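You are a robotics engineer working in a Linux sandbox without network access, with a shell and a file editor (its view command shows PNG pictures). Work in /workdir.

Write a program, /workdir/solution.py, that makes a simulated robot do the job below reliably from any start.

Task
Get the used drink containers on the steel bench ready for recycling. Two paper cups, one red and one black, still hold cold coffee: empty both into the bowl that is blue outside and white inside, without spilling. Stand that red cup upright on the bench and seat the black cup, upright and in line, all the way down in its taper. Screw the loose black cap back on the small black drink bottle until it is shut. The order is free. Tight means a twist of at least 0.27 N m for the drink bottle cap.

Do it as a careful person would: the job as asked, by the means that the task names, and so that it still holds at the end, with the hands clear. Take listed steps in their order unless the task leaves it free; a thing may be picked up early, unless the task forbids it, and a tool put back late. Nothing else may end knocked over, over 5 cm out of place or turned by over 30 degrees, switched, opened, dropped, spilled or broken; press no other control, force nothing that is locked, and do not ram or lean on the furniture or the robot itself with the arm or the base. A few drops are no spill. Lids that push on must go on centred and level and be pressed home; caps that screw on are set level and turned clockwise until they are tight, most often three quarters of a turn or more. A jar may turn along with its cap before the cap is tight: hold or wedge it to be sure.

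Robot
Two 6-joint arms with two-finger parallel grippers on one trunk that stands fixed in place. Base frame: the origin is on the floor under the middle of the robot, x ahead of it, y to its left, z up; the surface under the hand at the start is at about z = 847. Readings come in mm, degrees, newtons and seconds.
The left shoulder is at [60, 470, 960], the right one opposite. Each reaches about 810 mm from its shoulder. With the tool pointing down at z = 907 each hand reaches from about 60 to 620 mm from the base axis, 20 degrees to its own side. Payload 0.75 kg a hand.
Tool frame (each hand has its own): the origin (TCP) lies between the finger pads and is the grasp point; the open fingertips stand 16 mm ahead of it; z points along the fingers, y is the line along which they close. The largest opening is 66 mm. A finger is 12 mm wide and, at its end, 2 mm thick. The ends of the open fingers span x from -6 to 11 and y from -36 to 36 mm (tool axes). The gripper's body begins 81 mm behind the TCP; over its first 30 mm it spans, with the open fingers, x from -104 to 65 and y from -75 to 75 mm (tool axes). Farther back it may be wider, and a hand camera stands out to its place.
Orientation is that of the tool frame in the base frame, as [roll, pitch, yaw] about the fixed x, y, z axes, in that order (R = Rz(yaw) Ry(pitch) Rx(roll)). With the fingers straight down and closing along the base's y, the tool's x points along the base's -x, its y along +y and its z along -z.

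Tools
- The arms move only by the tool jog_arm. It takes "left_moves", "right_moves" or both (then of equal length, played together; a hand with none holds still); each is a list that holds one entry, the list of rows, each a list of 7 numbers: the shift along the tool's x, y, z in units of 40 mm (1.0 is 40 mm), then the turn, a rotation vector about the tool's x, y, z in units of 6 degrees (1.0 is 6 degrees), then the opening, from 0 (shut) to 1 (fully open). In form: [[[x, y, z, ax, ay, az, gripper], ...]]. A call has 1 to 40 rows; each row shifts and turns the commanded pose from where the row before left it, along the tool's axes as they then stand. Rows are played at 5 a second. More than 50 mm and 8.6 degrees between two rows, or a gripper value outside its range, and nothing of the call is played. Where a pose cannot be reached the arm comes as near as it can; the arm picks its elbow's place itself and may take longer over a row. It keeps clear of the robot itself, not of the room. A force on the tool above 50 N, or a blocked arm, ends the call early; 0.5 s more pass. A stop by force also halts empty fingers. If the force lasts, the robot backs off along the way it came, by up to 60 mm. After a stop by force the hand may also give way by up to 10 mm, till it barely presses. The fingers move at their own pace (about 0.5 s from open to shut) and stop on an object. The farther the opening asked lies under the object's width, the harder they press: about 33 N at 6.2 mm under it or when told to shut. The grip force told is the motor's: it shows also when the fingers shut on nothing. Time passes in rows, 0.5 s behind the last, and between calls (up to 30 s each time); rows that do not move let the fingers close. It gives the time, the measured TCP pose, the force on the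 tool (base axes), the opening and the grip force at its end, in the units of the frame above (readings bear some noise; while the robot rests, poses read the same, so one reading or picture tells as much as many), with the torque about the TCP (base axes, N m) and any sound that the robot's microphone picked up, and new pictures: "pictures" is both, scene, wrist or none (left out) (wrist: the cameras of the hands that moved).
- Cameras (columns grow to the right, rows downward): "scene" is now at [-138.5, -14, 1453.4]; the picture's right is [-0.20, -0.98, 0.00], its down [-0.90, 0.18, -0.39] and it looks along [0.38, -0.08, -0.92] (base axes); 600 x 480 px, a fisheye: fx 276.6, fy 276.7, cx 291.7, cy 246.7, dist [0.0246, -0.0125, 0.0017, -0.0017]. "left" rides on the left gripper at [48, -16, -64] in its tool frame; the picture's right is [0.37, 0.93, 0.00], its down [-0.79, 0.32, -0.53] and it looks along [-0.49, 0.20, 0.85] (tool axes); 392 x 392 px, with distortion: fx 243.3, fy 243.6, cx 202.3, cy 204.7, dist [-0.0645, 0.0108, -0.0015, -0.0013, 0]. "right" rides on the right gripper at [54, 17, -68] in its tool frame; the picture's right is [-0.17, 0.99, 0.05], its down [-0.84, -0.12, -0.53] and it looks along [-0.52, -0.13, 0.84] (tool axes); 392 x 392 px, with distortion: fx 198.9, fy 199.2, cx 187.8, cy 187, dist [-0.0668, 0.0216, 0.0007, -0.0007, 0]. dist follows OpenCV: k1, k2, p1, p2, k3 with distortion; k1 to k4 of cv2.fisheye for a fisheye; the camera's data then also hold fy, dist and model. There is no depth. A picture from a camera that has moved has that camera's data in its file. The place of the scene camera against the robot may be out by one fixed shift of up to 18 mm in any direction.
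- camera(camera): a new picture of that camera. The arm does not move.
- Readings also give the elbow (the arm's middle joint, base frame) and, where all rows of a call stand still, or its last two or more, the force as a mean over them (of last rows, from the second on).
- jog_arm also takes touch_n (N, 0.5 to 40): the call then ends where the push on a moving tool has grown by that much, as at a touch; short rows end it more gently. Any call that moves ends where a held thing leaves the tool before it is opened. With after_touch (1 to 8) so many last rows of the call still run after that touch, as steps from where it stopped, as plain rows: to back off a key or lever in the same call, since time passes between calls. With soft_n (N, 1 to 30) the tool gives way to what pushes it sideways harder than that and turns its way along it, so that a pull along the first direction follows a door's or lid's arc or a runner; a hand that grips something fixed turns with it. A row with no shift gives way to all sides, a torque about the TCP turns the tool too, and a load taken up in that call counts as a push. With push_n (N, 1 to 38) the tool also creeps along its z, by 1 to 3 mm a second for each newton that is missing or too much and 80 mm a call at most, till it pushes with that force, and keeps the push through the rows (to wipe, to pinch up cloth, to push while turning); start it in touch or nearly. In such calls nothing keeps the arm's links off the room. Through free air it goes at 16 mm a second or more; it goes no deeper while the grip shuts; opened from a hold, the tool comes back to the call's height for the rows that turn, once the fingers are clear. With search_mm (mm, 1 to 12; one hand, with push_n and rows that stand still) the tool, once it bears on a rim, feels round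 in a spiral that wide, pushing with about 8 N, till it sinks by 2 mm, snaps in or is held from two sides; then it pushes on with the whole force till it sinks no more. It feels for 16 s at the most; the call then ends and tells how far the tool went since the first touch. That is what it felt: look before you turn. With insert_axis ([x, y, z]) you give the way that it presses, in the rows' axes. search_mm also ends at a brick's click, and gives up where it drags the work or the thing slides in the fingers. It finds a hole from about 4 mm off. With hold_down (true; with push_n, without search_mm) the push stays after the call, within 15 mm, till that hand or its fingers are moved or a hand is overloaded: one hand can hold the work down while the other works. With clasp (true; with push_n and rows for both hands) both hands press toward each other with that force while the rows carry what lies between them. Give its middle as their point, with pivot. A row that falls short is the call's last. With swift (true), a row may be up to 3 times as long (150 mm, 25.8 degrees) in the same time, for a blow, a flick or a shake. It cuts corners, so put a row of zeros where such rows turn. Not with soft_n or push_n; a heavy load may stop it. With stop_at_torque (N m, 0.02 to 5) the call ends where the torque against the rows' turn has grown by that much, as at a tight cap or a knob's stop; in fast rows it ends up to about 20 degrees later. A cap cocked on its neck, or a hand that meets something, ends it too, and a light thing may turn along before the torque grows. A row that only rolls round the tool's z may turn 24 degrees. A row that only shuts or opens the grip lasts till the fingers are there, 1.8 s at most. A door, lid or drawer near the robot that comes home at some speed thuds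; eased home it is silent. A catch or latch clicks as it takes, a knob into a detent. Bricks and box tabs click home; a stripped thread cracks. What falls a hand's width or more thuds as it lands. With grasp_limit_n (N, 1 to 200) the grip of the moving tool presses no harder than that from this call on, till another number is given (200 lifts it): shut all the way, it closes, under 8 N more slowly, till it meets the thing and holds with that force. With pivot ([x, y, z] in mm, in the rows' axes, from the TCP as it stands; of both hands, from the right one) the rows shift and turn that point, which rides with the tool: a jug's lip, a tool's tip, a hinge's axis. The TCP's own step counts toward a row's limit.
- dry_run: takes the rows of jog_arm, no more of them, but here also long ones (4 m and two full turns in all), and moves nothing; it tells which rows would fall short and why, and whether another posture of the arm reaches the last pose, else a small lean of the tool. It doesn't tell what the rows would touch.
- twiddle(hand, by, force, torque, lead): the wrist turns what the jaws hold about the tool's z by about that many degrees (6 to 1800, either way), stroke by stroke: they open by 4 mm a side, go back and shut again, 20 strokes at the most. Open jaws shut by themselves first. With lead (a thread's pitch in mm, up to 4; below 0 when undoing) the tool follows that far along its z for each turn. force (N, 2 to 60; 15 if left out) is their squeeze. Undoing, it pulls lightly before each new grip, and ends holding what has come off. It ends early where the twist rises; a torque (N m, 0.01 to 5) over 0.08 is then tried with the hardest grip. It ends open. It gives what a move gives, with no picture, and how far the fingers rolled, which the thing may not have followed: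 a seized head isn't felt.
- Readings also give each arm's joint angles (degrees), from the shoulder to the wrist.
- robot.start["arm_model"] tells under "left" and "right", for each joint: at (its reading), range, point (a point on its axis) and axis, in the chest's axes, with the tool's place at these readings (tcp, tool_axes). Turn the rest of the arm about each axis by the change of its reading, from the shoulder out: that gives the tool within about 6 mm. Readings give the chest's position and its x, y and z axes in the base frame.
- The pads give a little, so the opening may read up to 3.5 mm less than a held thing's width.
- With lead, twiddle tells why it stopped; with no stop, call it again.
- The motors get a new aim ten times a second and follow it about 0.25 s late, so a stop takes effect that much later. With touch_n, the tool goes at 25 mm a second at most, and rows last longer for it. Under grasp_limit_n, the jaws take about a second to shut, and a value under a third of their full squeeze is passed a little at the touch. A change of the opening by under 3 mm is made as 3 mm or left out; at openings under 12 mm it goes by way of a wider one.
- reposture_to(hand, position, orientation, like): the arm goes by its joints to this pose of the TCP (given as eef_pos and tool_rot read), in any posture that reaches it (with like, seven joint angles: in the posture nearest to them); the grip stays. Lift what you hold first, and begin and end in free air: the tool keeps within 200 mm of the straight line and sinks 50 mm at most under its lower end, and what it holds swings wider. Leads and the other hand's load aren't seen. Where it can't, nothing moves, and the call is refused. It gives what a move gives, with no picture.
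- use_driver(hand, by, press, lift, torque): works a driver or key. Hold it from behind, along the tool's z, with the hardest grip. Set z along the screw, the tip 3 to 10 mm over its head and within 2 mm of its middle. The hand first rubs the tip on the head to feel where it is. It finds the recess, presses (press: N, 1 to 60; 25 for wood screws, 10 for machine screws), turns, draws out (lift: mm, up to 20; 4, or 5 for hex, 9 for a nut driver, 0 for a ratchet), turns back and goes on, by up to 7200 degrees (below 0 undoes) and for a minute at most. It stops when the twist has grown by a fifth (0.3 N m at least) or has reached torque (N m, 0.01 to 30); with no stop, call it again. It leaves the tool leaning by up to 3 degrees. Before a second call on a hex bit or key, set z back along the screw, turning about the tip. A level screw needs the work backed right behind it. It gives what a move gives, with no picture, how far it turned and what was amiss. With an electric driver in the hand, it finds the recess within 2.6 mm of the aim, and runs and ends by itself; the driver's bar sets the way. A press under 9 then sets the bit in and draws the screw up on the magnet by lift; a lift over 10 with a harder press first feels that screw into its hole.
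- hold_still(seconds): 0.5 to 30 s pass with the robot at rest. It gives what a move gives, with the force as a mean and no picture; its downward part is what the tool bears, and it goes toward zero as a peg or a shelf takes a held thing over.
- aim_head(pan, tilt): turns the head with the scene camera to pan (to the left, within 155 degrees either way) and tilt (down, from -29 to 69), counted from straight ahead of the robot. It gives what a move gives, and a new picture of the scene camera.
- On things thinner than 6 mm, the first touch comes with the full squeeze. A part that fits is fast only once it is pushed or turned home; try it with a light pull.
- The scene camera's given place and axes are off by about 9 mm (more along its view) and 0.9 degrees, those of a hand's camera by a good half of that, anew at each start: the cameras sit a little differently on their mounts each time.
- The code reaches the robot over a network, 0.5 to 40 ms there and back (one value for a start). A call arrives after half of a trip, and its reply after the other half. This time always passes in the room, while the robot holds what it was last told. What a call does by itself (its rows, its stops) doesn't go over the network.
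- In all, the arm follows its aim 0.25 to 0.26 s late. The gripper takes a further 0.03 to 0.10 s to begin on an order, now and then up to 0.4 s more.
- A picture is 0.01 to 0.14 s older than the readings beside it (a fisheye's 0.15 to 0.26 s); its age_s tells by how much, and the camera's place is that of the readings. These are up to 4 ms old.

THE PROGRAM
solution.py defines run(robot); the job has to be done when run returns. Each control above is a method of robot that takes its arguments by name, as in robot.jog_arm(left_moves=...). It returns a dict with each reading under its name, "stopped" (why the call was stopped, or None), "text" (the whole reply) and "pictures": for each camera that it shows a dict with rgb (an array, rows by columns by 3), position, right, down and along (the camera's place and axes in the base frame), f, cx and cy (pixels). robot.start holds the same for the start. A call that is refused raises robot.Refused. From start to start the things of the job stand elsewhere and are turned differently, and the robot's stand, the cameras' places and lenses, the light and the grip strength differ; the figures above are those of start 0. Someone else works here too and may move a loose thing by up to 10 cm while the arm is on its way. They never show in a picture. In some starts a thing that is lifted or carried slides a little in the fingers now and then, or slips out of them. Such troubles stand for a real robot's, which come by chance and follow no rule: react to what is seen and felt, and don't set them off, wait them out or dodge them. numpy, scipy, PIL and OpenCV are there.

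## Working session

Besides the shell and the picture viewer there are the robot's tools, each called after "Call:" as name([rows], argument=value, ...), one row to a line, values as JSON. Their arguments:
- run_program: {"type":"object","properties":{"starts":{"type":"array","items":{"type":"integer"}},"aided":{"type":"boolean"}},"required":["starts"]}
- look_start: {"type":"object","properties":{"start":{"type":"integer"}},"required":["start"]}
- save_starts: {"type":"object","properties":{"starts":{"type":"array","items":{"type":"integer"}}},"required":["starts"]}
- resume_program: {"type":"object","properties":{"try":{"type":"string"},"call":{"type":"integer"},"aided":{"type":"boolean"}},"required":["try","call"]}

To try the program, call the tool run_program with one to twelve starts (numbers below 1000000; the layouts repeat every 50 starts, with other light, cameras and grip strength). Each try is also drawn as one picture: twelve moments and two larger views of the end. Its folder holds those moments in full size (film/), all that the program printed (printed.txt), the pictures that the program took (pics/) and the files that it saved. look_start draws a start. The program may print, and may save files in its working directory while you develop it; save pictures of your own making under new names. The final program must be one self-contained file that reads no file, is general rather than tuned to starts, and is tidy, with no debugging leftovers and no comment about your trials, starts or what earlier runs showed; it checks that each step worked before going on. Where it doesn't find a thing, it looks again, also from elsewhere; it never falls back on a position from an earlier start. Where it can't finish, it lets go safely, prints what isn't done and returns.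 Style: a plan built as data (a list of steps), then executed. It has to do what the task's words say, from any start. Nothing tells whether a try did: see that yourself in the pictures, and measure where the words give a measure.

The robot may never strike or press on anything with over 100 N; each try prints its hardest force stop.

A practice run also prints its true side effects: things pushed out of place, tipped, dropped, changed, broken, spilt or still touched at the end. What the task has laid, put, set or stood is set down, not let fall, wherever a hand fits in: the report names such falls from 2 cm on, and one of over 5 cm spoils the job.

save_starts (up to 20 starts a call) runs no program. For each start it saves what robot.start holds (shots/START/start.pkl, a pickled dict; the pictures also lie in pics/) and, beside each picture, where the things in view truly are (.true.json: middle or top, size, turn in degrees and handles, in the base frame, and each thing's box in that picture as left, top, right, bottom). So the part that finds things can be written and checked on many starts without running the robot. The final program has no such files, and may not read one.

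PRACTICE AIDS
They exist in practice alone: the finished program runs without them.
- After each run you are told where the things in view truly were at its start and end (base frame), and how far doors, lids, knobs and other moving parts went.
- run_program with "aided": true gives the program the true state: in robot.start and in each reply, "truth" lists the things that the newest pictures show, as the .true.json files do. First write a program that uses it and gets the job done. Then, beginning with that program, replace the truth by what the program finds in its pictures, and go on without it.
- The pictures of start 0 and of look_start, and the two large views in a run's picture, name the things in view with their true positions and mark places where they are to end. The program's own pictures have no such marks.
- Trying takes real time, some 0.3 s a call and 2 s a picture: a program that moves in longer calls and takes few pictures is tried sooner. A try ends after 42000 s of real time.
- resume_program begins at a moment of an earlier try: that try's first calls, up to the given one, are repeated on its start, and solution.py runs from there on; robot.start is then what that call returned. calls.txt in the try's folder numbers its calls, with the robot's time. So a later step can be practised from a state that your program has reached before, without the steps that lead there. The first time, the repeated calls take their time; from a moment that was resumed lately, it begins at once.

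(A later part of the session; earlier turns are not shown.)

```bash
cd /workdir && cat src/d_motion.py src/e_rig.py
```

```text
# ---------------------------------------------------------------- planning ways

LOWEST = np.array([-100, -85, 32, -165, 17, -168])
HIGHEST = np.array([130, 62, 160, 165, 120, 168])
EASE = np.array([10, 10, 15, 12, 9, 10])


def first(option):
    return option[0]


def cheapest(options):
    """The option with the least cost, which comes first in each."""
    return min(options, key=first)


def cheapest_refined(options, refine):
    """The cheapest refine(option), tried in the order of the rough costs for as long as these leave hope."""
    best = np.inf, None
    for option in sorted(options, key=first):
        if option[0] >= best[0] - 0.1:
            break
        best = cheapest([best, refine(*option)])
    return best


class Planner:
    """Judges poses and ways of one arm and its load among the bench, the things and the other arm."""

    def __init__(self, world, hand, ignore=(), load=None):
        self.world, self.hand = world, hand
        self.discs = np.vstack([[0, 0, 0, 0]] + [world.shapes[name].discs() + np.r_[world.place(name), 0]
                                                 for name in world.standing if name not in ignore])
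        other = world.readings[OTHER[hand]]
        self.other = world.balls(OTHER[hand], other.joints, other.gap)
        self.gap, self.load, self.up = FULL_GAP, np.zeros((0, 3)), None
        load = load or world.held.get(hand)
        if load:
            shape, grip = world.shapes[load[0]], load[1]
            self.gap, self.load, self.up = 2 * shape.radius, grip(shape.rings()), grip.axis

    def clearance(self, q):
        """The room that is left at these joint angles; the body of the arm needs more than fingers and load."""
        balls = self.world.balls(self.hand, q, self.gap)
        balls[FINGER_BALLS:, 3] += 6
        over_bench = (balls[FINGER_BALLS:, 2] - balls[FINGER_BALLS:, 3]).min() - self.world.bench
        balls = np.vstack([balls, np.column_stack([self.world.tool_at(self.hand, q)(self.load), 0 * self.load[:, 0]])])
        away = balls[:, None, :3] - self.discs[:, :3]
        beside = np.maximum(np.hypot(away[..., 0], away[..., 1]) - self.discs[:, 3], 0)
        to_things = np.hypot(beside, away[..., 2]).min(1)
        to_arm = (np.linalg.norm(balls[:, None, :3] - self.other[:, :3], axis=2) - self.other[:, 3]).min(1)
        return min(over_bench, (np.minimum(to_things, to_arm) - balls[:, 3]).min())

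    def joints(self, poses, lowest=LOWEST, highest=HIGHEST):
        """Joint angles for each pose, or None if one of them isn't comfortably in reach."""
        path = []
        for pose in poses:
            q = self.world.joints_for(self.hand, pose)
            if q is None or (q < lowest).any() or (q > highest).any():
                return None
            path.append(q)

    def cost(self, *poses):
        """Small for poses with room to spare, also in the joints; infinite if one can't be taken."""
        path = self.joints(poses)
        room = -1 if path is None else min(map(self.clearance, path))
        if room < 0:
            return np.inf
        return np.exp(-np.minimum(path - LOWEST, HIGHEST - path) / EASE).max(0).sum() + 2 * np.exp(-room / 9)

    def straight(self, a, b):
        distance, angle = a.apart(b)
        return [a.toward(b, part) for part in np.linspace(0, 1, int(max(distance / 15, angle / 4)) + 2)]

    def sweep(self, a, b):
        """Poses along the way of the joints, kept at an even height and with the load upright."""
        ends = [self.world.joints_for(self.hand, pose) for pose in (a, b)]
        if ends[0] is None or ends[1] is None:
            return [a, b]
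        poses = []
        for part in np.linspace(0, 1, int(np.abs(ends[1] - ends[0]).max() / 3) + 2):
            pose = self.world.tool_at(self.hand, ends[0] + part * (ends[1] - ends[0]))
            pose = pose.shifted(Z * (a.toward(b, part).p - pose.p))
            poses.append(pose if self.up is None else pose.turned(swing(pose.R @ self.up, Z), pose.p))
        return poses

    def raised(self, pose, height):
        """A pose lifted to a height, and drawn in toward the shoulder if the arm is too short for that."""
        rise = max(height - pose.p[2], 0)
        pose = pose.shifted(Z * rise)
        return pose if self.joints([pose]) is not None else pose.shifted(unit(flat(shoulder(self.hand) - pose.p)) * rise / 2)

    def crossings(self, a, b):
        """Ways between two poses: straight, as the joints swing, and bowed to either side."""
        line, aside = self.straight(a, b), unit(np.cross(Z, b.p - a.p))
        bulges = np.sin(np.linspace(0, np.pi, len(line)))
        return [line, self.sweep(a, b)] + [[pose.shifted(aside * width * bulge) for pose, bulge in zip(line, bulges)]
                                           for width in (-90, 90) if a.apart(b)[0] > 120]

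    def route(self, start, goal):
        """Joint angles along a free way that rises no higher than needed, or None."""
        now = self.world.joints_for(self.hand, start)
        if now is None:
            return None
        needed, limits = min(4.0, self.clearance(now) - 2), (np.minimum(LOWEST, now) - 3, np.maximum(HIGHEST, now) + 3)
        low, high = sorted((start.p[2], goal.p[2]))
        best = np.inf, None
        for rise in sorted((0, 30, 60, 100, 140, 190, 240, high - low)):
            if best[0] < rise / 150:
                break
            a, b = self.raised(start, low + rise), self.raised(goal, low + rise)
            for detour, across in enumerate(self.crossings(a, b)):
                path = self.joints((self.straight(start, a) + across + self.straight(b, goal))[3:], *limits)
                if path is not None and np.abs(np.diff(path, axis=0)).max() < 25:
                    room = np.array([self.clearance(q) for q in path])
                    if room.min() >= min(needed, room[-1]):
                        best = cheapest([best, (np.exp(-room / 10).sum() + rise / 150 + detour / 20, path)])
        return best[1]


# ---------------------------------------------------------------- moving

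BRISK, GENTLE, CREEP = 26.0, 13.0, 5.0
FINE = np.array([0.1, 0.1, 0.12, 0.35, 0.25, 0.5])


def friction_lead(hand, q, sense):
    """How far the command must run ahead of joints that move in these senses."""
    wrist_reach = np.linalg.norm(flat(links(hand, q)[1] - shoulder(hand)))
    return np.where(sense > 0, [0.1, -0.15, -0.05, 0.15, 0.05, 0.15], [-0.1, -wrist_reach / 205, -0.75, -0.15, -0.25, -0.15])


def rows_between(a, b, opening):
    distance, angle = a.apart(b)
    count = int(max(distance / 48, angle / 8.3)) + 1
    poses = [a.toward(b, part) for part in np.linspace(0, 1, count + 1)]
    steps = [before.inverse() @ after for before, after in zip(poses, poses[1:])]
    return [np.r_[step.p / 40, turn_vector(step.R) / 6, opening].tolist() for step in steps]


class Arm:
    """Moves one arm so that its tool truly gets to the poses that are asked."""

    def __init__(self, rig, hand):
        self.rig, self.world, self.hand = rig, rig.world, hand
        self.command, self.opening = self.reading.pose, 1.0
        self.sense, self.trim = np.ones(6), np.zeros(6)
        self.engaged = None

    @property
    def reading(self):
        return self.world.readings[self.hand]

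    @property
    def pose(self):
        return self.world.tool(self.hand)

    @property
    def wound(self):
        """How far the last joint is turned, clockwise as seen along the fingers."""
        return -SIDE[self.hand] * self.reading.joints[5]

    def reset_command(self):
        """Make the commanded pose a known one again. The arm must be in free air."""
        pose, like = self.reading.pose, solve_joints(self.hand, self.reading.pose)
        with contextlib.suppress(self.rig.robot.Refused):
            self.rig.call("reposture_to", hand=self.hand, position=pose.p.tolist(), like=np.insert(like, 2, 0).tolist(),
                          orientation=Rotation.from_matrix(pose.R).as_euler("xyz", degrees=True).tolist())
            self.command, self.trim = pose, np.zeros(6)

    def play(self, rows, **options):
        """Play rows; gives the reply if they were cut short."""
        for begin in range(0, len(rows), 40):
            reply = self.rig.call("jog_arm", **{f"{self.hand}_moves": [rows[begin:begin + 40]]}, **options)
            cut_short = reply["stopped"] or "out of reach" in reply["text"]
            if cut_short:
                self.command = self.reading.pose
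            self.rig.check_loads()
            if cut_short:
                return reply
        return None

    def aim(self, path, **options):
        """Go through joint angles, a row for each."""
        rows, last = [], self.reading.joints
        for q in path:
            self.sense = np.where(np.abs(q - last) > 0.06, np.sign(q - last), self.sense)
            command = links(self.hand, q + self.trim + friction_lead(self.hand, q, self.sense))[2]
            rows += rows_between(self.command, command, self.opening)
            self.command, last = command, q
        return self.play(rows, **options)

    def drive(self, path, pace, **options):
        """Follow joint angles at about this many mm a row, easing in and out."""
        path = np.vstack([self.reading.joints, path])
        poses = [links(self.hand, q)[2] for q in path]
        steps = [max(*np.multiply(a.apart(b), (1, 4)), 2 * np.abs(turned).max(), 1e-6)
                 for a, b, turned in zip(poses, poses[1:], np.diff(path, axis=0))]
        run = np.r_[0, np.cumsum(steps)]
        speeds = np.convolve(np.ones(int(run[-1] / pace) + 1), np.ones(3 if run[-1] > 2 * pace else 1))
        stops = run[-1] * np.cumsum(speeds) / speeds.sum()
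        return self.aim(np.column_stack([np.interp(stops, run, q) for q in path.T]), **options)

    def slide(self, *goals, pace=CREEP, **options):
        """Go straight from pose to pose."""
        planner = Planner(self.world, self.hand)
        poses = [pose for a, b in zip((self.pose,) + goals, goals) for pose in planner.straight(a, b)[1:]]
        path = [self.world.joints_for(self.hand, pose) for pose in poses]
        if any(q is None for q in path):
            raise Trouble(f"the {self.hand} arm can't reach far enough")
        return self.drive(path, pace, **options)

    def travel(self, goal, ignore=()):
        """Go to a pose round whatever is in the way."""
        for pace in (GENTLE if self.hand in self.world.held else BRISK, GENTLE, CREEP):
            path = Planner(self.world, self.hand, ignore).route(self.pose, goal)
            if path is None:
                raise Trouble(f"there is no free way for the {self.hand} arm")
            self.trim *= 0.5
            if not self.drive(path, pace):
                return
        raise Trouble(f"the {self.hand} arm is held up")

    def move_to(self, goal, within=1.3):
        """Go straight to a pose near by, and work off what friction leaves of the move."""
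        self.slide(goal)
        for _ in range(8):
            distance, angle = self.pose.apart(goal)
            q = self.world.joints_for(self.hand, goal)
            trace("settle", self.hand, self.pose.p - goal.p, angle, self.trim)  # DEV
            if q is None or max(distance, angle) < within:
                break
            miss = q - self.reading.joints
            miss *= np.abs(miss) > FINE
            self.trim += np.clip(0.7 * miss * (np.sign(miss) == self.sense) + 0.4 * miss * (np.sign(miss) != self.sense), -0.6, 0.6)
            self.trim = np.clip(self.trim, -1.5, 1.5)
            self.aim([self.reading.joints + miss])

    def set_gap(self, gap, **options):
        self.opening = float(np.clip(gap / FULL_GAP, 0, 1))
        self.play([[0.0] * 6 + [self.opening]] * 2, **options)

    def roll(self, angle, about, sink=0.0, step=8.0, **options):
        """Turn about a line along the tool's z, and follow that line by sink."""
        count = int(np.ceil(abs(angle) / step))
        rest = upright([0, 0, 0])
        row = rest.turned(turn(Z * angle / count), about).shifted(Z * sink / count)
        for _ in range(count):
            self.command = self.command @ row
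        return self.play(rows_between(rest, row, self.opening) * count, **options)


# ---------------------------------------------------------------- looking round

def about_shoulder(hand, inward, reach, height, pitch, splay=0.0):
    """A tool pose, with the arm swung so far toward the middle and the fingers so much less."""
    heading = -SIDE[hand] * inward
    return Pose(flat(shoulder(hand)) + turn(Z * heading) @ X * reach + Z * height,
                tool_axes(heading + SIDE[hand] * splay, pitch))


PARKED = (0, 240, 1157, 90)
LOOKOUTS = ((50, 340, 1130, 88), (66, 390, 1090, 68, 30), (35, 430, 1110, 80, -30))


class Rig:
    """The robot, with what is known of its world."""

    def __init__(self, robot):
        self.robot, self.world = robot, World(read_arms(robot.start))
        self.arms = {hand: Arm(self, hand) for hand in HANDS}
        self.homes, self.bare_spots = {}, []

    def call(self, control, **arguments):
        reply = getattr(self.robot, control)(**arguments)
        self.world.follow(read_arms(reply))
        trace("call", control, arguments, reply)  # DEV
        return reply

    def check_loads(self):
        """Notice a thing that has left the fingers."""
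        for hand, (name, _) in self.world.held.items():
            if self.arms[hand].reading.gap < 0.9 * self.world.shapes[name].radius:
                self.lose_load(hand)

    def lose_load(self, hand):
        name, grip = self.world.held.pop(hand)
        self.world.put(name, (self.arms[hand].pose @ grip).p, 15.0)
        raise Trouble(f"the {name} slipped out of the {hand} hand")

    def picture(self, camera):
        return View(camera, self.robot.camera(camera=camera)["pictures"][camera], self.world.readings)

    def look(self, camera):
        """Take a picture and learn from it; gives the standing things that it shows."""
        return self.world.study(self.picture(camera))

    def park(self, hand):
        arm, parked = self.arms[hand], about_shoulder(hand, *PARKED)
        if arm.pose.apart(parked)[0] > 50:
            arm.travel(parked)
            arm.reset_command()

    def at_rest(self, places):
        """The world as it would be with both arms parked and some things elsewhere."""
        world = self.world.imagined(places)
        poses = {hand: about_shoulder(hand, *PARKED) for hand in HANDS}
        world.readings = {hand: Reading(pose, solve_joints(hand, pose), FULL_GAP, 0.0) for hand, pose in poses.items()}
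        return world

    def pictures_from_lookouts(self, hand):
        views = []
        for lookout in LOOKOUTS:
            with contextlib.suppress(Trouble):
                self.arms[hand].travel(about_shoulder(hand, *lookout))
            views.append(self.picture(hand))
        self.park(hand)
        return views

    def locate(self, *names):
        """Bring the places of these things up to date; look for lost ones from all sides."""
        world, overview = self.world, self.picture("scene")
        world.study(overview)
        for name in names:
            if name in world.standing or world.find(name, [overview], world.place(name)):
                continue
            views = [view for hand in HANDS if hand not in world.held
                     for view in self.pictures_from_lookouts(hand)] + [self.picture("scene")]
            if not world.find(name, views):
                raise Trouble(f"the {name} is nowhere to be seen")
        self.note_bare_spots(overview)

    def note_bare_spots(self, overview):
        """List the places, among those where the things were found, at which the bench is plain."""
        area = cv2.convexHull(np.array([home[:2] for home in self.homes.values()], np.float32))
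        mask = cv2.erode(self.world.mask(overview), np.ones((7, 7)))
        self.bare_spots = []
        for spot in grid(np.arange(250, 700, 25), np.arange(-350, 351, 25), [self.world.bench]):
            outside = -cv2.pointPolygonTest(area, spot[:2].tolist(), True)
            radii = np.arange(3, np.clip(38 + outside, 32, 55), 4)
            if outside < 75 and self.world.bareness(overview, mask, spot, radii) > 0.97:
                self.bare_spots.append(spot)

    def free_spots(self, name, world):
        """The places at which a thing has room to stand."""
        return [spot for spot in [world.place(name)] + self.bare_spots if world.has_room(name, spot)]

    def survey(self):
        """Find all things, and learn from them how the arms and cameras truly stand."""
        world = self.world
        for hand in HANDS:
            self.park(hand)
        overview = View("scene", self.call("aim_head", pan=0, tilt=42)["pictures"]["scene"], world.readings)
        for name in SHAPES:
            if name != "cap" and name not in world.standing:
                world.find(name, [overview])
        views = []
        for hand in HANDS:
            at_start = View(hand, self.robot.start["pictures"][hand], read_arms(self.robot.start))
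            own = self.pictures_from_lookouts(hand) + [at_start]
            world.learn_mount(hand, own)
            views += own
        now = world.readings
        for view in views:
            world.follow(view.readings)
            for name in world.standing:
                world.sight(view, name)
        world.follow(now)
        for name in SHAPES:
            if name not in world.standing and not world.find(name, [overview] + views):
                raise Trouble(f"the {name} is nowhere to be seen")
        world.sort_cups()
        self.homes = {name: world.place(name) for name in SHAPES}
```

```bash
cd /workdir && cat src/f_skills.py src/g_cups.py
```

```text
# ---------------------------------------------------------------- taking and setting down

def grip_at(height, pitch, point):
    """A thing's pose in the frame of a pitched tool, with its axis at that height passing through a tool point."""
    R = tool_axes(0, pitch).T
    return Pose(np.array(point, float) - R @ Z * height, R)


def holding(grip, place, heading):
    """The tool pose that holds a thing upright with its foot at a place."""
    ahead = unit(np.cross(Y, grip.axis))
    R = turn(Z * heading) @ np.array([ahead, np.cross(grip.axis, ahead), grip.axis])
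    return Pose(place - R @ grip.p, R)


def backed_off(pose, distance):
    return pose.shifted(-distance * pose.axis)


def headings(hand, place, spread=60):
    return heading_of(place - shoulder(hand)) + np.linspace(-spread, spread, 13)


CUP_GRIPS = [grip_at(56, pitch, (-1, 0, 1)) for pitch in (35, 45)]
STEADYING_GRIP = grip_at(88, 7, (3, 0, 2))
SCREWING_GRIP = grip_at(2.5, 90, (1, 0, FINGERTIP))
GRIPS = {"red cup": CUP_GRIPS, "black cup": CUP_GRIPS,
         "bottle": [STEADYING_GRIP] + [grip_at(100, pitch, (3, 0, 2)) for pitch in (20, 35)],
         "cap": [SCREWING_GRIP] + [grip_at(6.5, pitch, (2, 0, 14.5)) for pitch in (65, 45)]}
SQUEEZE = {"red cup": 6, "black cup": 6, "bottle": 7, "cap": 18}
NARROWEST = {"red cup": 44.5, "black cup": 44.5, "bottle": 40.0, "cap": 0.0}
HOVER, LIFT = 75.0, 12.0
WORTH_A_MOVE = 1.5


def ways_to(planner, grip, place):
    """The cost of each heading at which a hand might get to a thing at a place, and away again."""
    spread = 130 if grip.axis[2] < -0.95 else 60
    return [(planner.cost(*(backed_off(holding(grip, place, heading), d) for d in (0, HOVER))), heading)
            for heading in headings(planner.hand, place, spread)]


def reach_cost(world, hand, name, grip, place=None):
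    return cheapest(ways_to(Planner(world, hand, [name]), grip, world.place(name) if place is None else place))[0]


def best_taking(world, hand, name, grip, onward=None):
    """The cost and the heading for taking a thing, such that it can be carried on to a tool pose."""
    place, laden = world.place(name), Planner(world, hand, [name], (name, grip))

    def carried_on(cost, heading):
        stuck = onward and laden.route(holding(grip, place + Z * LIFT, heading), onward) is None
        return np.inf if stuck else cost, heading

    return cheapest_refined(ways_to(Planner(world, hand, [name]), grip, place), carried_on)


def best_reached(arm, options, pose_for):
    """The cost and the choice of the cheapest option to whose pose an arm has a free way."""
    planner = Planner(arm.world, arm.hand)
    return cheapest_refined(options, lambda cost, choice: (
        np.inf if planner.route(arm.pose, pose_for(choice)) is None else cost, choice))


def close_on(rig, hand, name, grip, onward=None):
    """Bring the fingers round a standing thing, looking at it on the way, and shut them."""
    world, arm, shape = rig.world, rig.arms[hand], rig.world.shapes[name]
    arm.set_gap(2 * shape.radius + 18)
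    for _ in range(4):
        place = world.place(name)
        cost, heading = best_taking(world, hand, name, grip, onward)
        if cost == np.inf:
            raise Trouble(f"the {hand} hand can't get at the {name}")
        hover = backed_off(holding(grip, place, heading), HOVER)
        arm.travel(hover)
        for back in (HOVER / 2, 0, 0):
            world.loosen(name, 1.5)
            if name not in rig.look(hand) or np.linalg.norm(world.place(name) - place) > 15:
                break
            arm.engaged = name
            arm.move_to(backed_off(holding(grip, world.place(name), heading), back))
        else:
            seen = arm.pose.inverse() @ upright(world.place(name))
            arm.set_gap(NARROWEST[name], grasp_limit_n=SQUEEZE[name])
            if abs(arm.reading.gap / shape.radius - 1.75) > 0.4:
                raise Trouble(f"the fingers missed the {name}")
            return seen.shifted(-Y * seen(shape.middle))
        arm.slide(hover, pace=GENTLE)
        arm.engaged = None
        rig.look("scene")
        if name not in world.standing:
            break
    raise Trouble(f"the {name} keeps evading the {hand} hand")


def take(rig, hand, name, grip, onward=None):
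    arm = rig.arms[hand]
    rig.world.held[hand] = name, close_on(rig, hand, name, grip, onward)
    rig.world.forget(name)
    arm.slide(arm.pose.shifted(Z * LIFT))
    return check_grip(rig, hand)


def check_grip(rig, hand, around=True):
    """Look at what a hand holds, and past it if asked; gives the thing's pose in the tool frame."""
    world, view = rig.world, rig.picture(hand)
    name, grip = world.held[hand]
    world.held[hand] = name, world.sight_in_hand(view, name, grip) or grip
    if around:
        world.study(view)
    return world.held[hand][1]


def lower_to_touch(arm, pose, most, lag=4.5):
    """Sink from a pose until the arm stays behind by lag; tells whether it met something."""
    for depth in np.arange(4, most + lag + 4, 3):
        arm.slide(pose.shifted(-Z * depth))
        trace("touch", depth, pose.p[2] - arm.pose.p[2])  # DEV
        if pose.p[2] - arm.pose.p[2] < depth - lag:
            arm.slide(arm.pose.shifted(-Z * 1.5))
            return True
    return False


def let_go(rig, hand, back=HOVER):
    arm = rig.arms[hand]
    name, arm.engaged = arm.engaged, None
    rig.world.held.pop(hand, None)
    arm.set_gap(2 * rig.world.shapes[name].radius + 18)
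    while back > 25 and Planner(rig.world, hand).joints([backed_off(arm.pose, back)]) is None:
        back -= 10
    arm.slide(backed_off(arm.pose, back), pace=GENTLE)


def set_down(rig, hand, spot):
    world, arm = rig.world, rig.arms[hand]
    name, grip = world.held[hand]
    hovering = functools.partial(holding, grip, spot + Z * (LIFT + 6))
    cost, heading = best_reached(arm, ways_to(Planner(world, hand), grip, spot), hovering)
    if cost == np.inf:
        raise Trouble(f"the {name} can't be carried to its place")
    arm.travel(hovering(heading))
    grip = check_grip(rig, hand)
    above = holding(grip, flat(spot) + Z * (world.bench + 5), heading)
    if Planner(world, hand).cost(above) == np.inf:
        raise Trouble(f"there is no room to set down the {name}")
    arm.move_to(above)
    if not lower_to_touch(arm, above, 14):
        raise Trouble(f"the {name} didn't meet the bench")
    world.put(name, (arm.pose @ grip).p, 4.0)
    let_go(rig, hand)
    if name not in rig.look(hand):
        raise Trouble(f"the {name} isn't standing where it was set down")


def put_away(rig, hand, cost_at=lambda spot: 0.0):
    """Set what a hand holds down near by, where that is easy and cost_at is small."""
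    world, planner = rig.world, Planner(rig.world, hand)
    name, grip = world.held[hand]

    def judged(_, cost, ways, spot):
        carrying, _ = best_reached(rig.arms[hand], ways, functools.partial(holding, grip, spot + Z * (LIFT + 6)))
        return cost + carrying + min(cost_at(spot), 20), spot

    spots = [(np.linalg.norm(spot - world.place(name)) / 800, ways_to(planner, grip, spot), spot)
             for spot in rig.free_spots(name, world)]
    cost, spot = cheapest_refined([(cost + cheapest(ways)[0], cost, ways, spot) for cost, ways, spot in spots], judged)
    trace("put", name, cost, spot)  # DEV
    if cost == np.inf:
        raise Trouble(f"there is no place to set down the {name}")
    set_down(rig, hand, spot)


@dataclass
class Shift:
    """Where a thing is to stand, and how it gets there if it has to be moved."""
    name: str
    spot: np.ndarray
    hand: str = None
    grip: Pose = None
    onward: Pose = None


def plan_shift(rig, world, name, cost_at, hindrance=lambda spot: 0.0):
    """The cost and the shift that have a thing stand where cost_at and hindrance are small.

    hindrance takes longer to work out, and is least with the thing gone: at the spot None.
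    """
    place, least = world.place(name), hindrance(None)
    hindrance_at = functools.cache(lambda *spot: hindrance(np.array(spot)) - least)

    def judged(cost, shift):
        if shift.hand and hindrance_at(*shift.spot) < np.inf:
            cost += (best_taking(world, shift.hand, name, shift.grip, shift.onward)[0]
                     - reach_cost(world, shift.hand, name, shift.grip)) / 2
        return cost + hindrance_at(*shift.spot), shift

    staying = cheapest_refined([(cost_at(place) + least, Shift(name, place))], judged)
    if staying[0] <= least + WORTH_A_MOVE:
        return staying
    spots = [(cost_at(spot) + least + WORTH_A_MOVE + np.linalg.norm(spot - place) / 800, spot)
             for spot in rig.free_spots(name, world)]
    options = []
    for hand, grip in itertools.product(HANDS, GRIPS[name]):
        taking, planner = reach_cost(world, hand, name, grip), Planner(world, hand, [name])
        for cost, spot in spots:
            if cost + taking / 2 < staying[0]:
                ways = ways_to(planner, grip, spot)
                for putting, heading in (cheapest(ways[:6]), cheapest(ways[6:])):
                    shift = Shift(name, spot, hand, grip, holding(grip, spot + Z * (LIFT + 6), heading))
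                    options.append((cost + (taking + putting) / 2, shift))
    return cheapest([staying, cheapest_refined([option for option in options if option[0] < staying[0]], judged)])


def carry_out(rig, cost, shift):
    trace("shift", cost, *([shift.name, shift.hand, shift.spot] if shift else [0, 0]))  # DEV
    if cost == np.inf:
        raise Trouble("the things can't be brought within reach")
    if shift.hand:
        take(rig, shift.hand, shift.name, shift.grip, shift.onward)
        set_down(rig, shift.hand, shift.spot)
        rig.park(shift.hand)


# ---------------------------------------------------------------- the cups

POURING_PACE = 11.0
DRAINED_TILT = 92.0


def pour_poses(grip, bowl, heading, side, steepest, short):
    """Tool poses that tip a cup forward and to one side, with its lip a little short of the bowl's middle.

    The farther forward it tips, the better the stream clears the lower finger, and the steeper the tool must stand.
    """
    level, ahead = holding(grip, bowl, heading).R, turn(Z * heading) @ X
    sine, cosine = -level[2, 2], np.hypot(*level[:2, 2])
    poses = []
    for tilt in np.radians(np.linspace(0.01, 108, 13)):
        fall = sine * np.cos(tilt) + cosine * np.sin(tilt) * np.cos(np.radians(45))
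        fall = np.clip(fall, np.sin(np.radians(26)), np.sin(np.radians(steepest)))
        lip = np.arccos(np.clip((fall - sine * np.cos(tilt)) / (cosine * np.sin(tilt)), 0, 1))
        R = turn(turn(Z * (90 + side * np.degrees(lip))) @ ahead * np.degrees(tilt)) @ level
        R = turn(Z * (heading - heading_of(R[:, 2]))) @ R
        cup = Pose(np.zeros(3), R) @ grip
        stream = cup(Z * CUP.height) + unit(flat(cup.axis)) * (CUP.radius * cup.axis[2] + 6) + short * ahead
        poses.append(Pose(bowl - flat(stream) + Z * (BOWL.height + 12 - cup(CUP.rings())[:, 2].min()), R))
    return poses


def ways_to_pour(planner, grip, bowl):
    """The cost of each manner of pouring, and its arguments for pour_poses."""
    return [(planner.cost(*pour_poses(grip, bowl, heading, side, *style)[::2]) + extra, (heading, side, *style))
            for heading in headings(planner.hand, bowl) for side in (-1, 1)
            for *style, extra in ((58, 3, 0), (50, 10, 0.25), (43, 17, 0.7), (36, 26, 1.8))]


def best_pours(world, name):
    """For each hand and grip that can empty a cup: the cost, the hand, the grip and the tool's poses."""
    bowl, pours = world.place("bowl"), []
    for hand, grip in itertools.product(HANDS, CUP_GRIPS):
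        cost, manner = cheapest(ways_to_pour(Planner(world, hand, [name], (name, grip)), grip, bowl))
        if cost < np.inf:
            pours.append((cost, hand, grip, pour_poses(grip, bowl, *manner)))
    if not pours:
        raise Trouble("no hand can pour into the bowl")
    return pours


def carry_over(rig, hand, target, plan):
    """Carry a cup to the first of the poses that plan(grip, place) gives for a thing, and give these poses.

    The thing is looked at from a little way off and from above, and followed if it has been moved.
    """
    world, arm = rig.world, rig.arms[hand]
    for _ in range(4):
        if target not in world.standing:
            break
        place = world.place(target)
        over = plan(world.held[hand][1], place)[0]
        stand_off = over.shifted(-unit(flat(over.axis)) * (world.shapes[target].radius + 45))
        if Planner(world, hand).cost(stand_off) < np.inf:
            arm.travel(stand_off)
            world.loosen(target, 1.5)
            check_grip(rig, hand)
        if target in world.standing and np.linalg.norm(world.place(target) - place) < 15:
            arm.travel(plan(world.held[hand][1], world.place(target))[0])
            grip = check_grip(rig, hand)
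            rig.look("scene")
            if target in world.standing and np.linalg.norm(world.place(target) - place) < 15:
                return plan(grip, world.place(target))
    raise Trouble(f"the {target} isn't where it was")


def empty_cup(rig, name):
    """Take a cup, first moving it to where the better hand for pouring gets at it, and tip it out over the bowl."""
    world = rig.world
    rig.locate(name, "bowl")
    pours = best_pours(world, name)

    def best_pourer(place):
        return cheapest((cost - cheapest(pours)[0] + reach_cost(world, hand, name, grip, place), hand, grip, poses[0])
                        for cost, hand, grip, poses in pours)

    def plan(grip, bowl):
        cost, manner = best_reached(arm, ways_to_pour(Planner(world, hand), grip, bowl),
                                    lambda manner: pour_poses(grip, bowl, *manner)[0])
        if cost == np.inf:
            raise Trouble(f"the {hand} hand can't pour into the bowl")
        trace("pour", hand, cost, np.array(manner))  # DEV
        return pour_poses(grip, bowl, *manner)

    carry_out(rig, *plan_shift(rig, world, name, lambda place: best_pourer(place)[0]))
    _, hand, grip, onward = best_pourer(world.place(name))
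    arm = rig.arms[hand]
    take(rig, hand, name, grip, onward)
    poses = carry_over(rig, hand, "bowl", plan)
    arm.slide(*poses, pace=POURING_PACE)
    rig.call("hold_still", seconds=2.5)
    tilt = angle_between(arm.pose.R @ check_grip(rig, hand, around=False).axis, Z)
    trace("tilt", tilt)  # DEV
    reached = int(np.argmin([arm.pose.apart(pose)[1] for pose in poses]))
    arm.slide(*poses[reached::-1], pace=BRISK)
    if tilt < DRAINED_TILT:
        raise Trouble(f"the {name} didn't tip far enough")


def nesting_poses(grip, place, heading):
    """Tool poses with a cup over the one that stands at a place, in it, and left behind."""
    over, seated = (holding(grip, place + Z * height, heading) for height in (CUP.height + 14, NESTED_CUP))
    return over, seated, backed_off(seated, HOVER)


def ways_to_nest(world, hand, grip, place):
    planner = Planner(world, hand, ["red cup", "black cup"], ("black cup", grip))
    return [(planner.cost(*nesting_poses(grip, place, heading)), heading) for heading in headings(hand, place)]


def stand_red_cup(rig):
    """Stand the red cup where the black one can be put into it, and out of the way of the work that follows."""
    hand = rig.world.carrier("red cup")
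    if not hand:
        return rig.locate("red cup")
    resting, cleared = rig.at_rest({}), rig.at_rest({"black cup": None})
    _, pourer, grip, pour = cheapest((cost + min(reach_cost(resting, side, "black cup", grip), WORTH_A_MOVE), side, grip, poses)
                                     for cost, side, grip, poses in best_pours(cleared, "black cup"))
    _, capping = plan_capping(rig, cleared)

    def hindrance(spot):
        then, later = resting.imagined({"red cup": spot}), cleared.imagined({"red cup": spot})
        costs = [reach_cost(then, pourer, "black cup", grip), Planner(later, pourer, (), ("black cup", grip)).cost(*pour[::4])]
        return np.minimum(costs + (capping.costs(later) if capping else []), 6).sum()

    least = hindrance(None)
    put_away(rig, hand, lambda spot: min(cheapest(ways_to_nest(cleared, pourer, grip, spot))[0], 4) + hindrance(spot) - least)
    rig.park(hand)


def nest_cups(rig):
    """Lower the black cup into the red one until the taper stops it."""
    world = rig.world

    def best_nester(place):
        return cheapest((cost + cheapest(ways_to_nest(world, hand, grip, place))[0], hand, grip) for cost, hand, grip in takes)

    def plan(grip, place):
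        cost, heading = best_reached(arm, ways_to_nest(world, hand, grip, place),
                                     lambda heading: nesting_poses(grip, place, heading)[0])
        if cost == np.inf:
            raise Trouble(f"the {hand} hand can't get over the red cup")
        return nesting_poses(grip, place, heading)

    hand = world.carrier("black cup")
    if not hand:
        rig.locate("red cup", "black cup")
        takes = [(reach_cost(world, hand, "black cup", grip), hand, grip) for hand in HANDS for grip in CUP_GRIPS]
        carry_out(rig, *plan_shift(rig, world, "red cup", lambda place: best_nester(place)[0]))
        _, hand, grip = best_nester(world.place("red cup"))
        take(rig, hand, "black cup", grip)
    arm = rig.arms[hand]
    over, seated, _ = carry_over(rig, hand, "red cup", plan)
    arm.move_to(over)
    nearly = seated.shifted(Z * 9)
    arm.slide(nearly)
    met = lower_to_touch(arm, nearly, 18, lag=9)
    trace("nested", arm.pose.p - seated.p)  # DEV
    if not met or arm.pose.p[2] > nearly.p[2]:
        arm.slide(over)
        raise Trouble("the black cup didn't seat in the red one")
    world.shapes["red cup"] = CUP_STACK
    world.loosen("red cup", 3.0)
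    let_go(rig, hand)
    trace("stack seen", rig.look(hand))  # DEV
    rig.park(hand)
```

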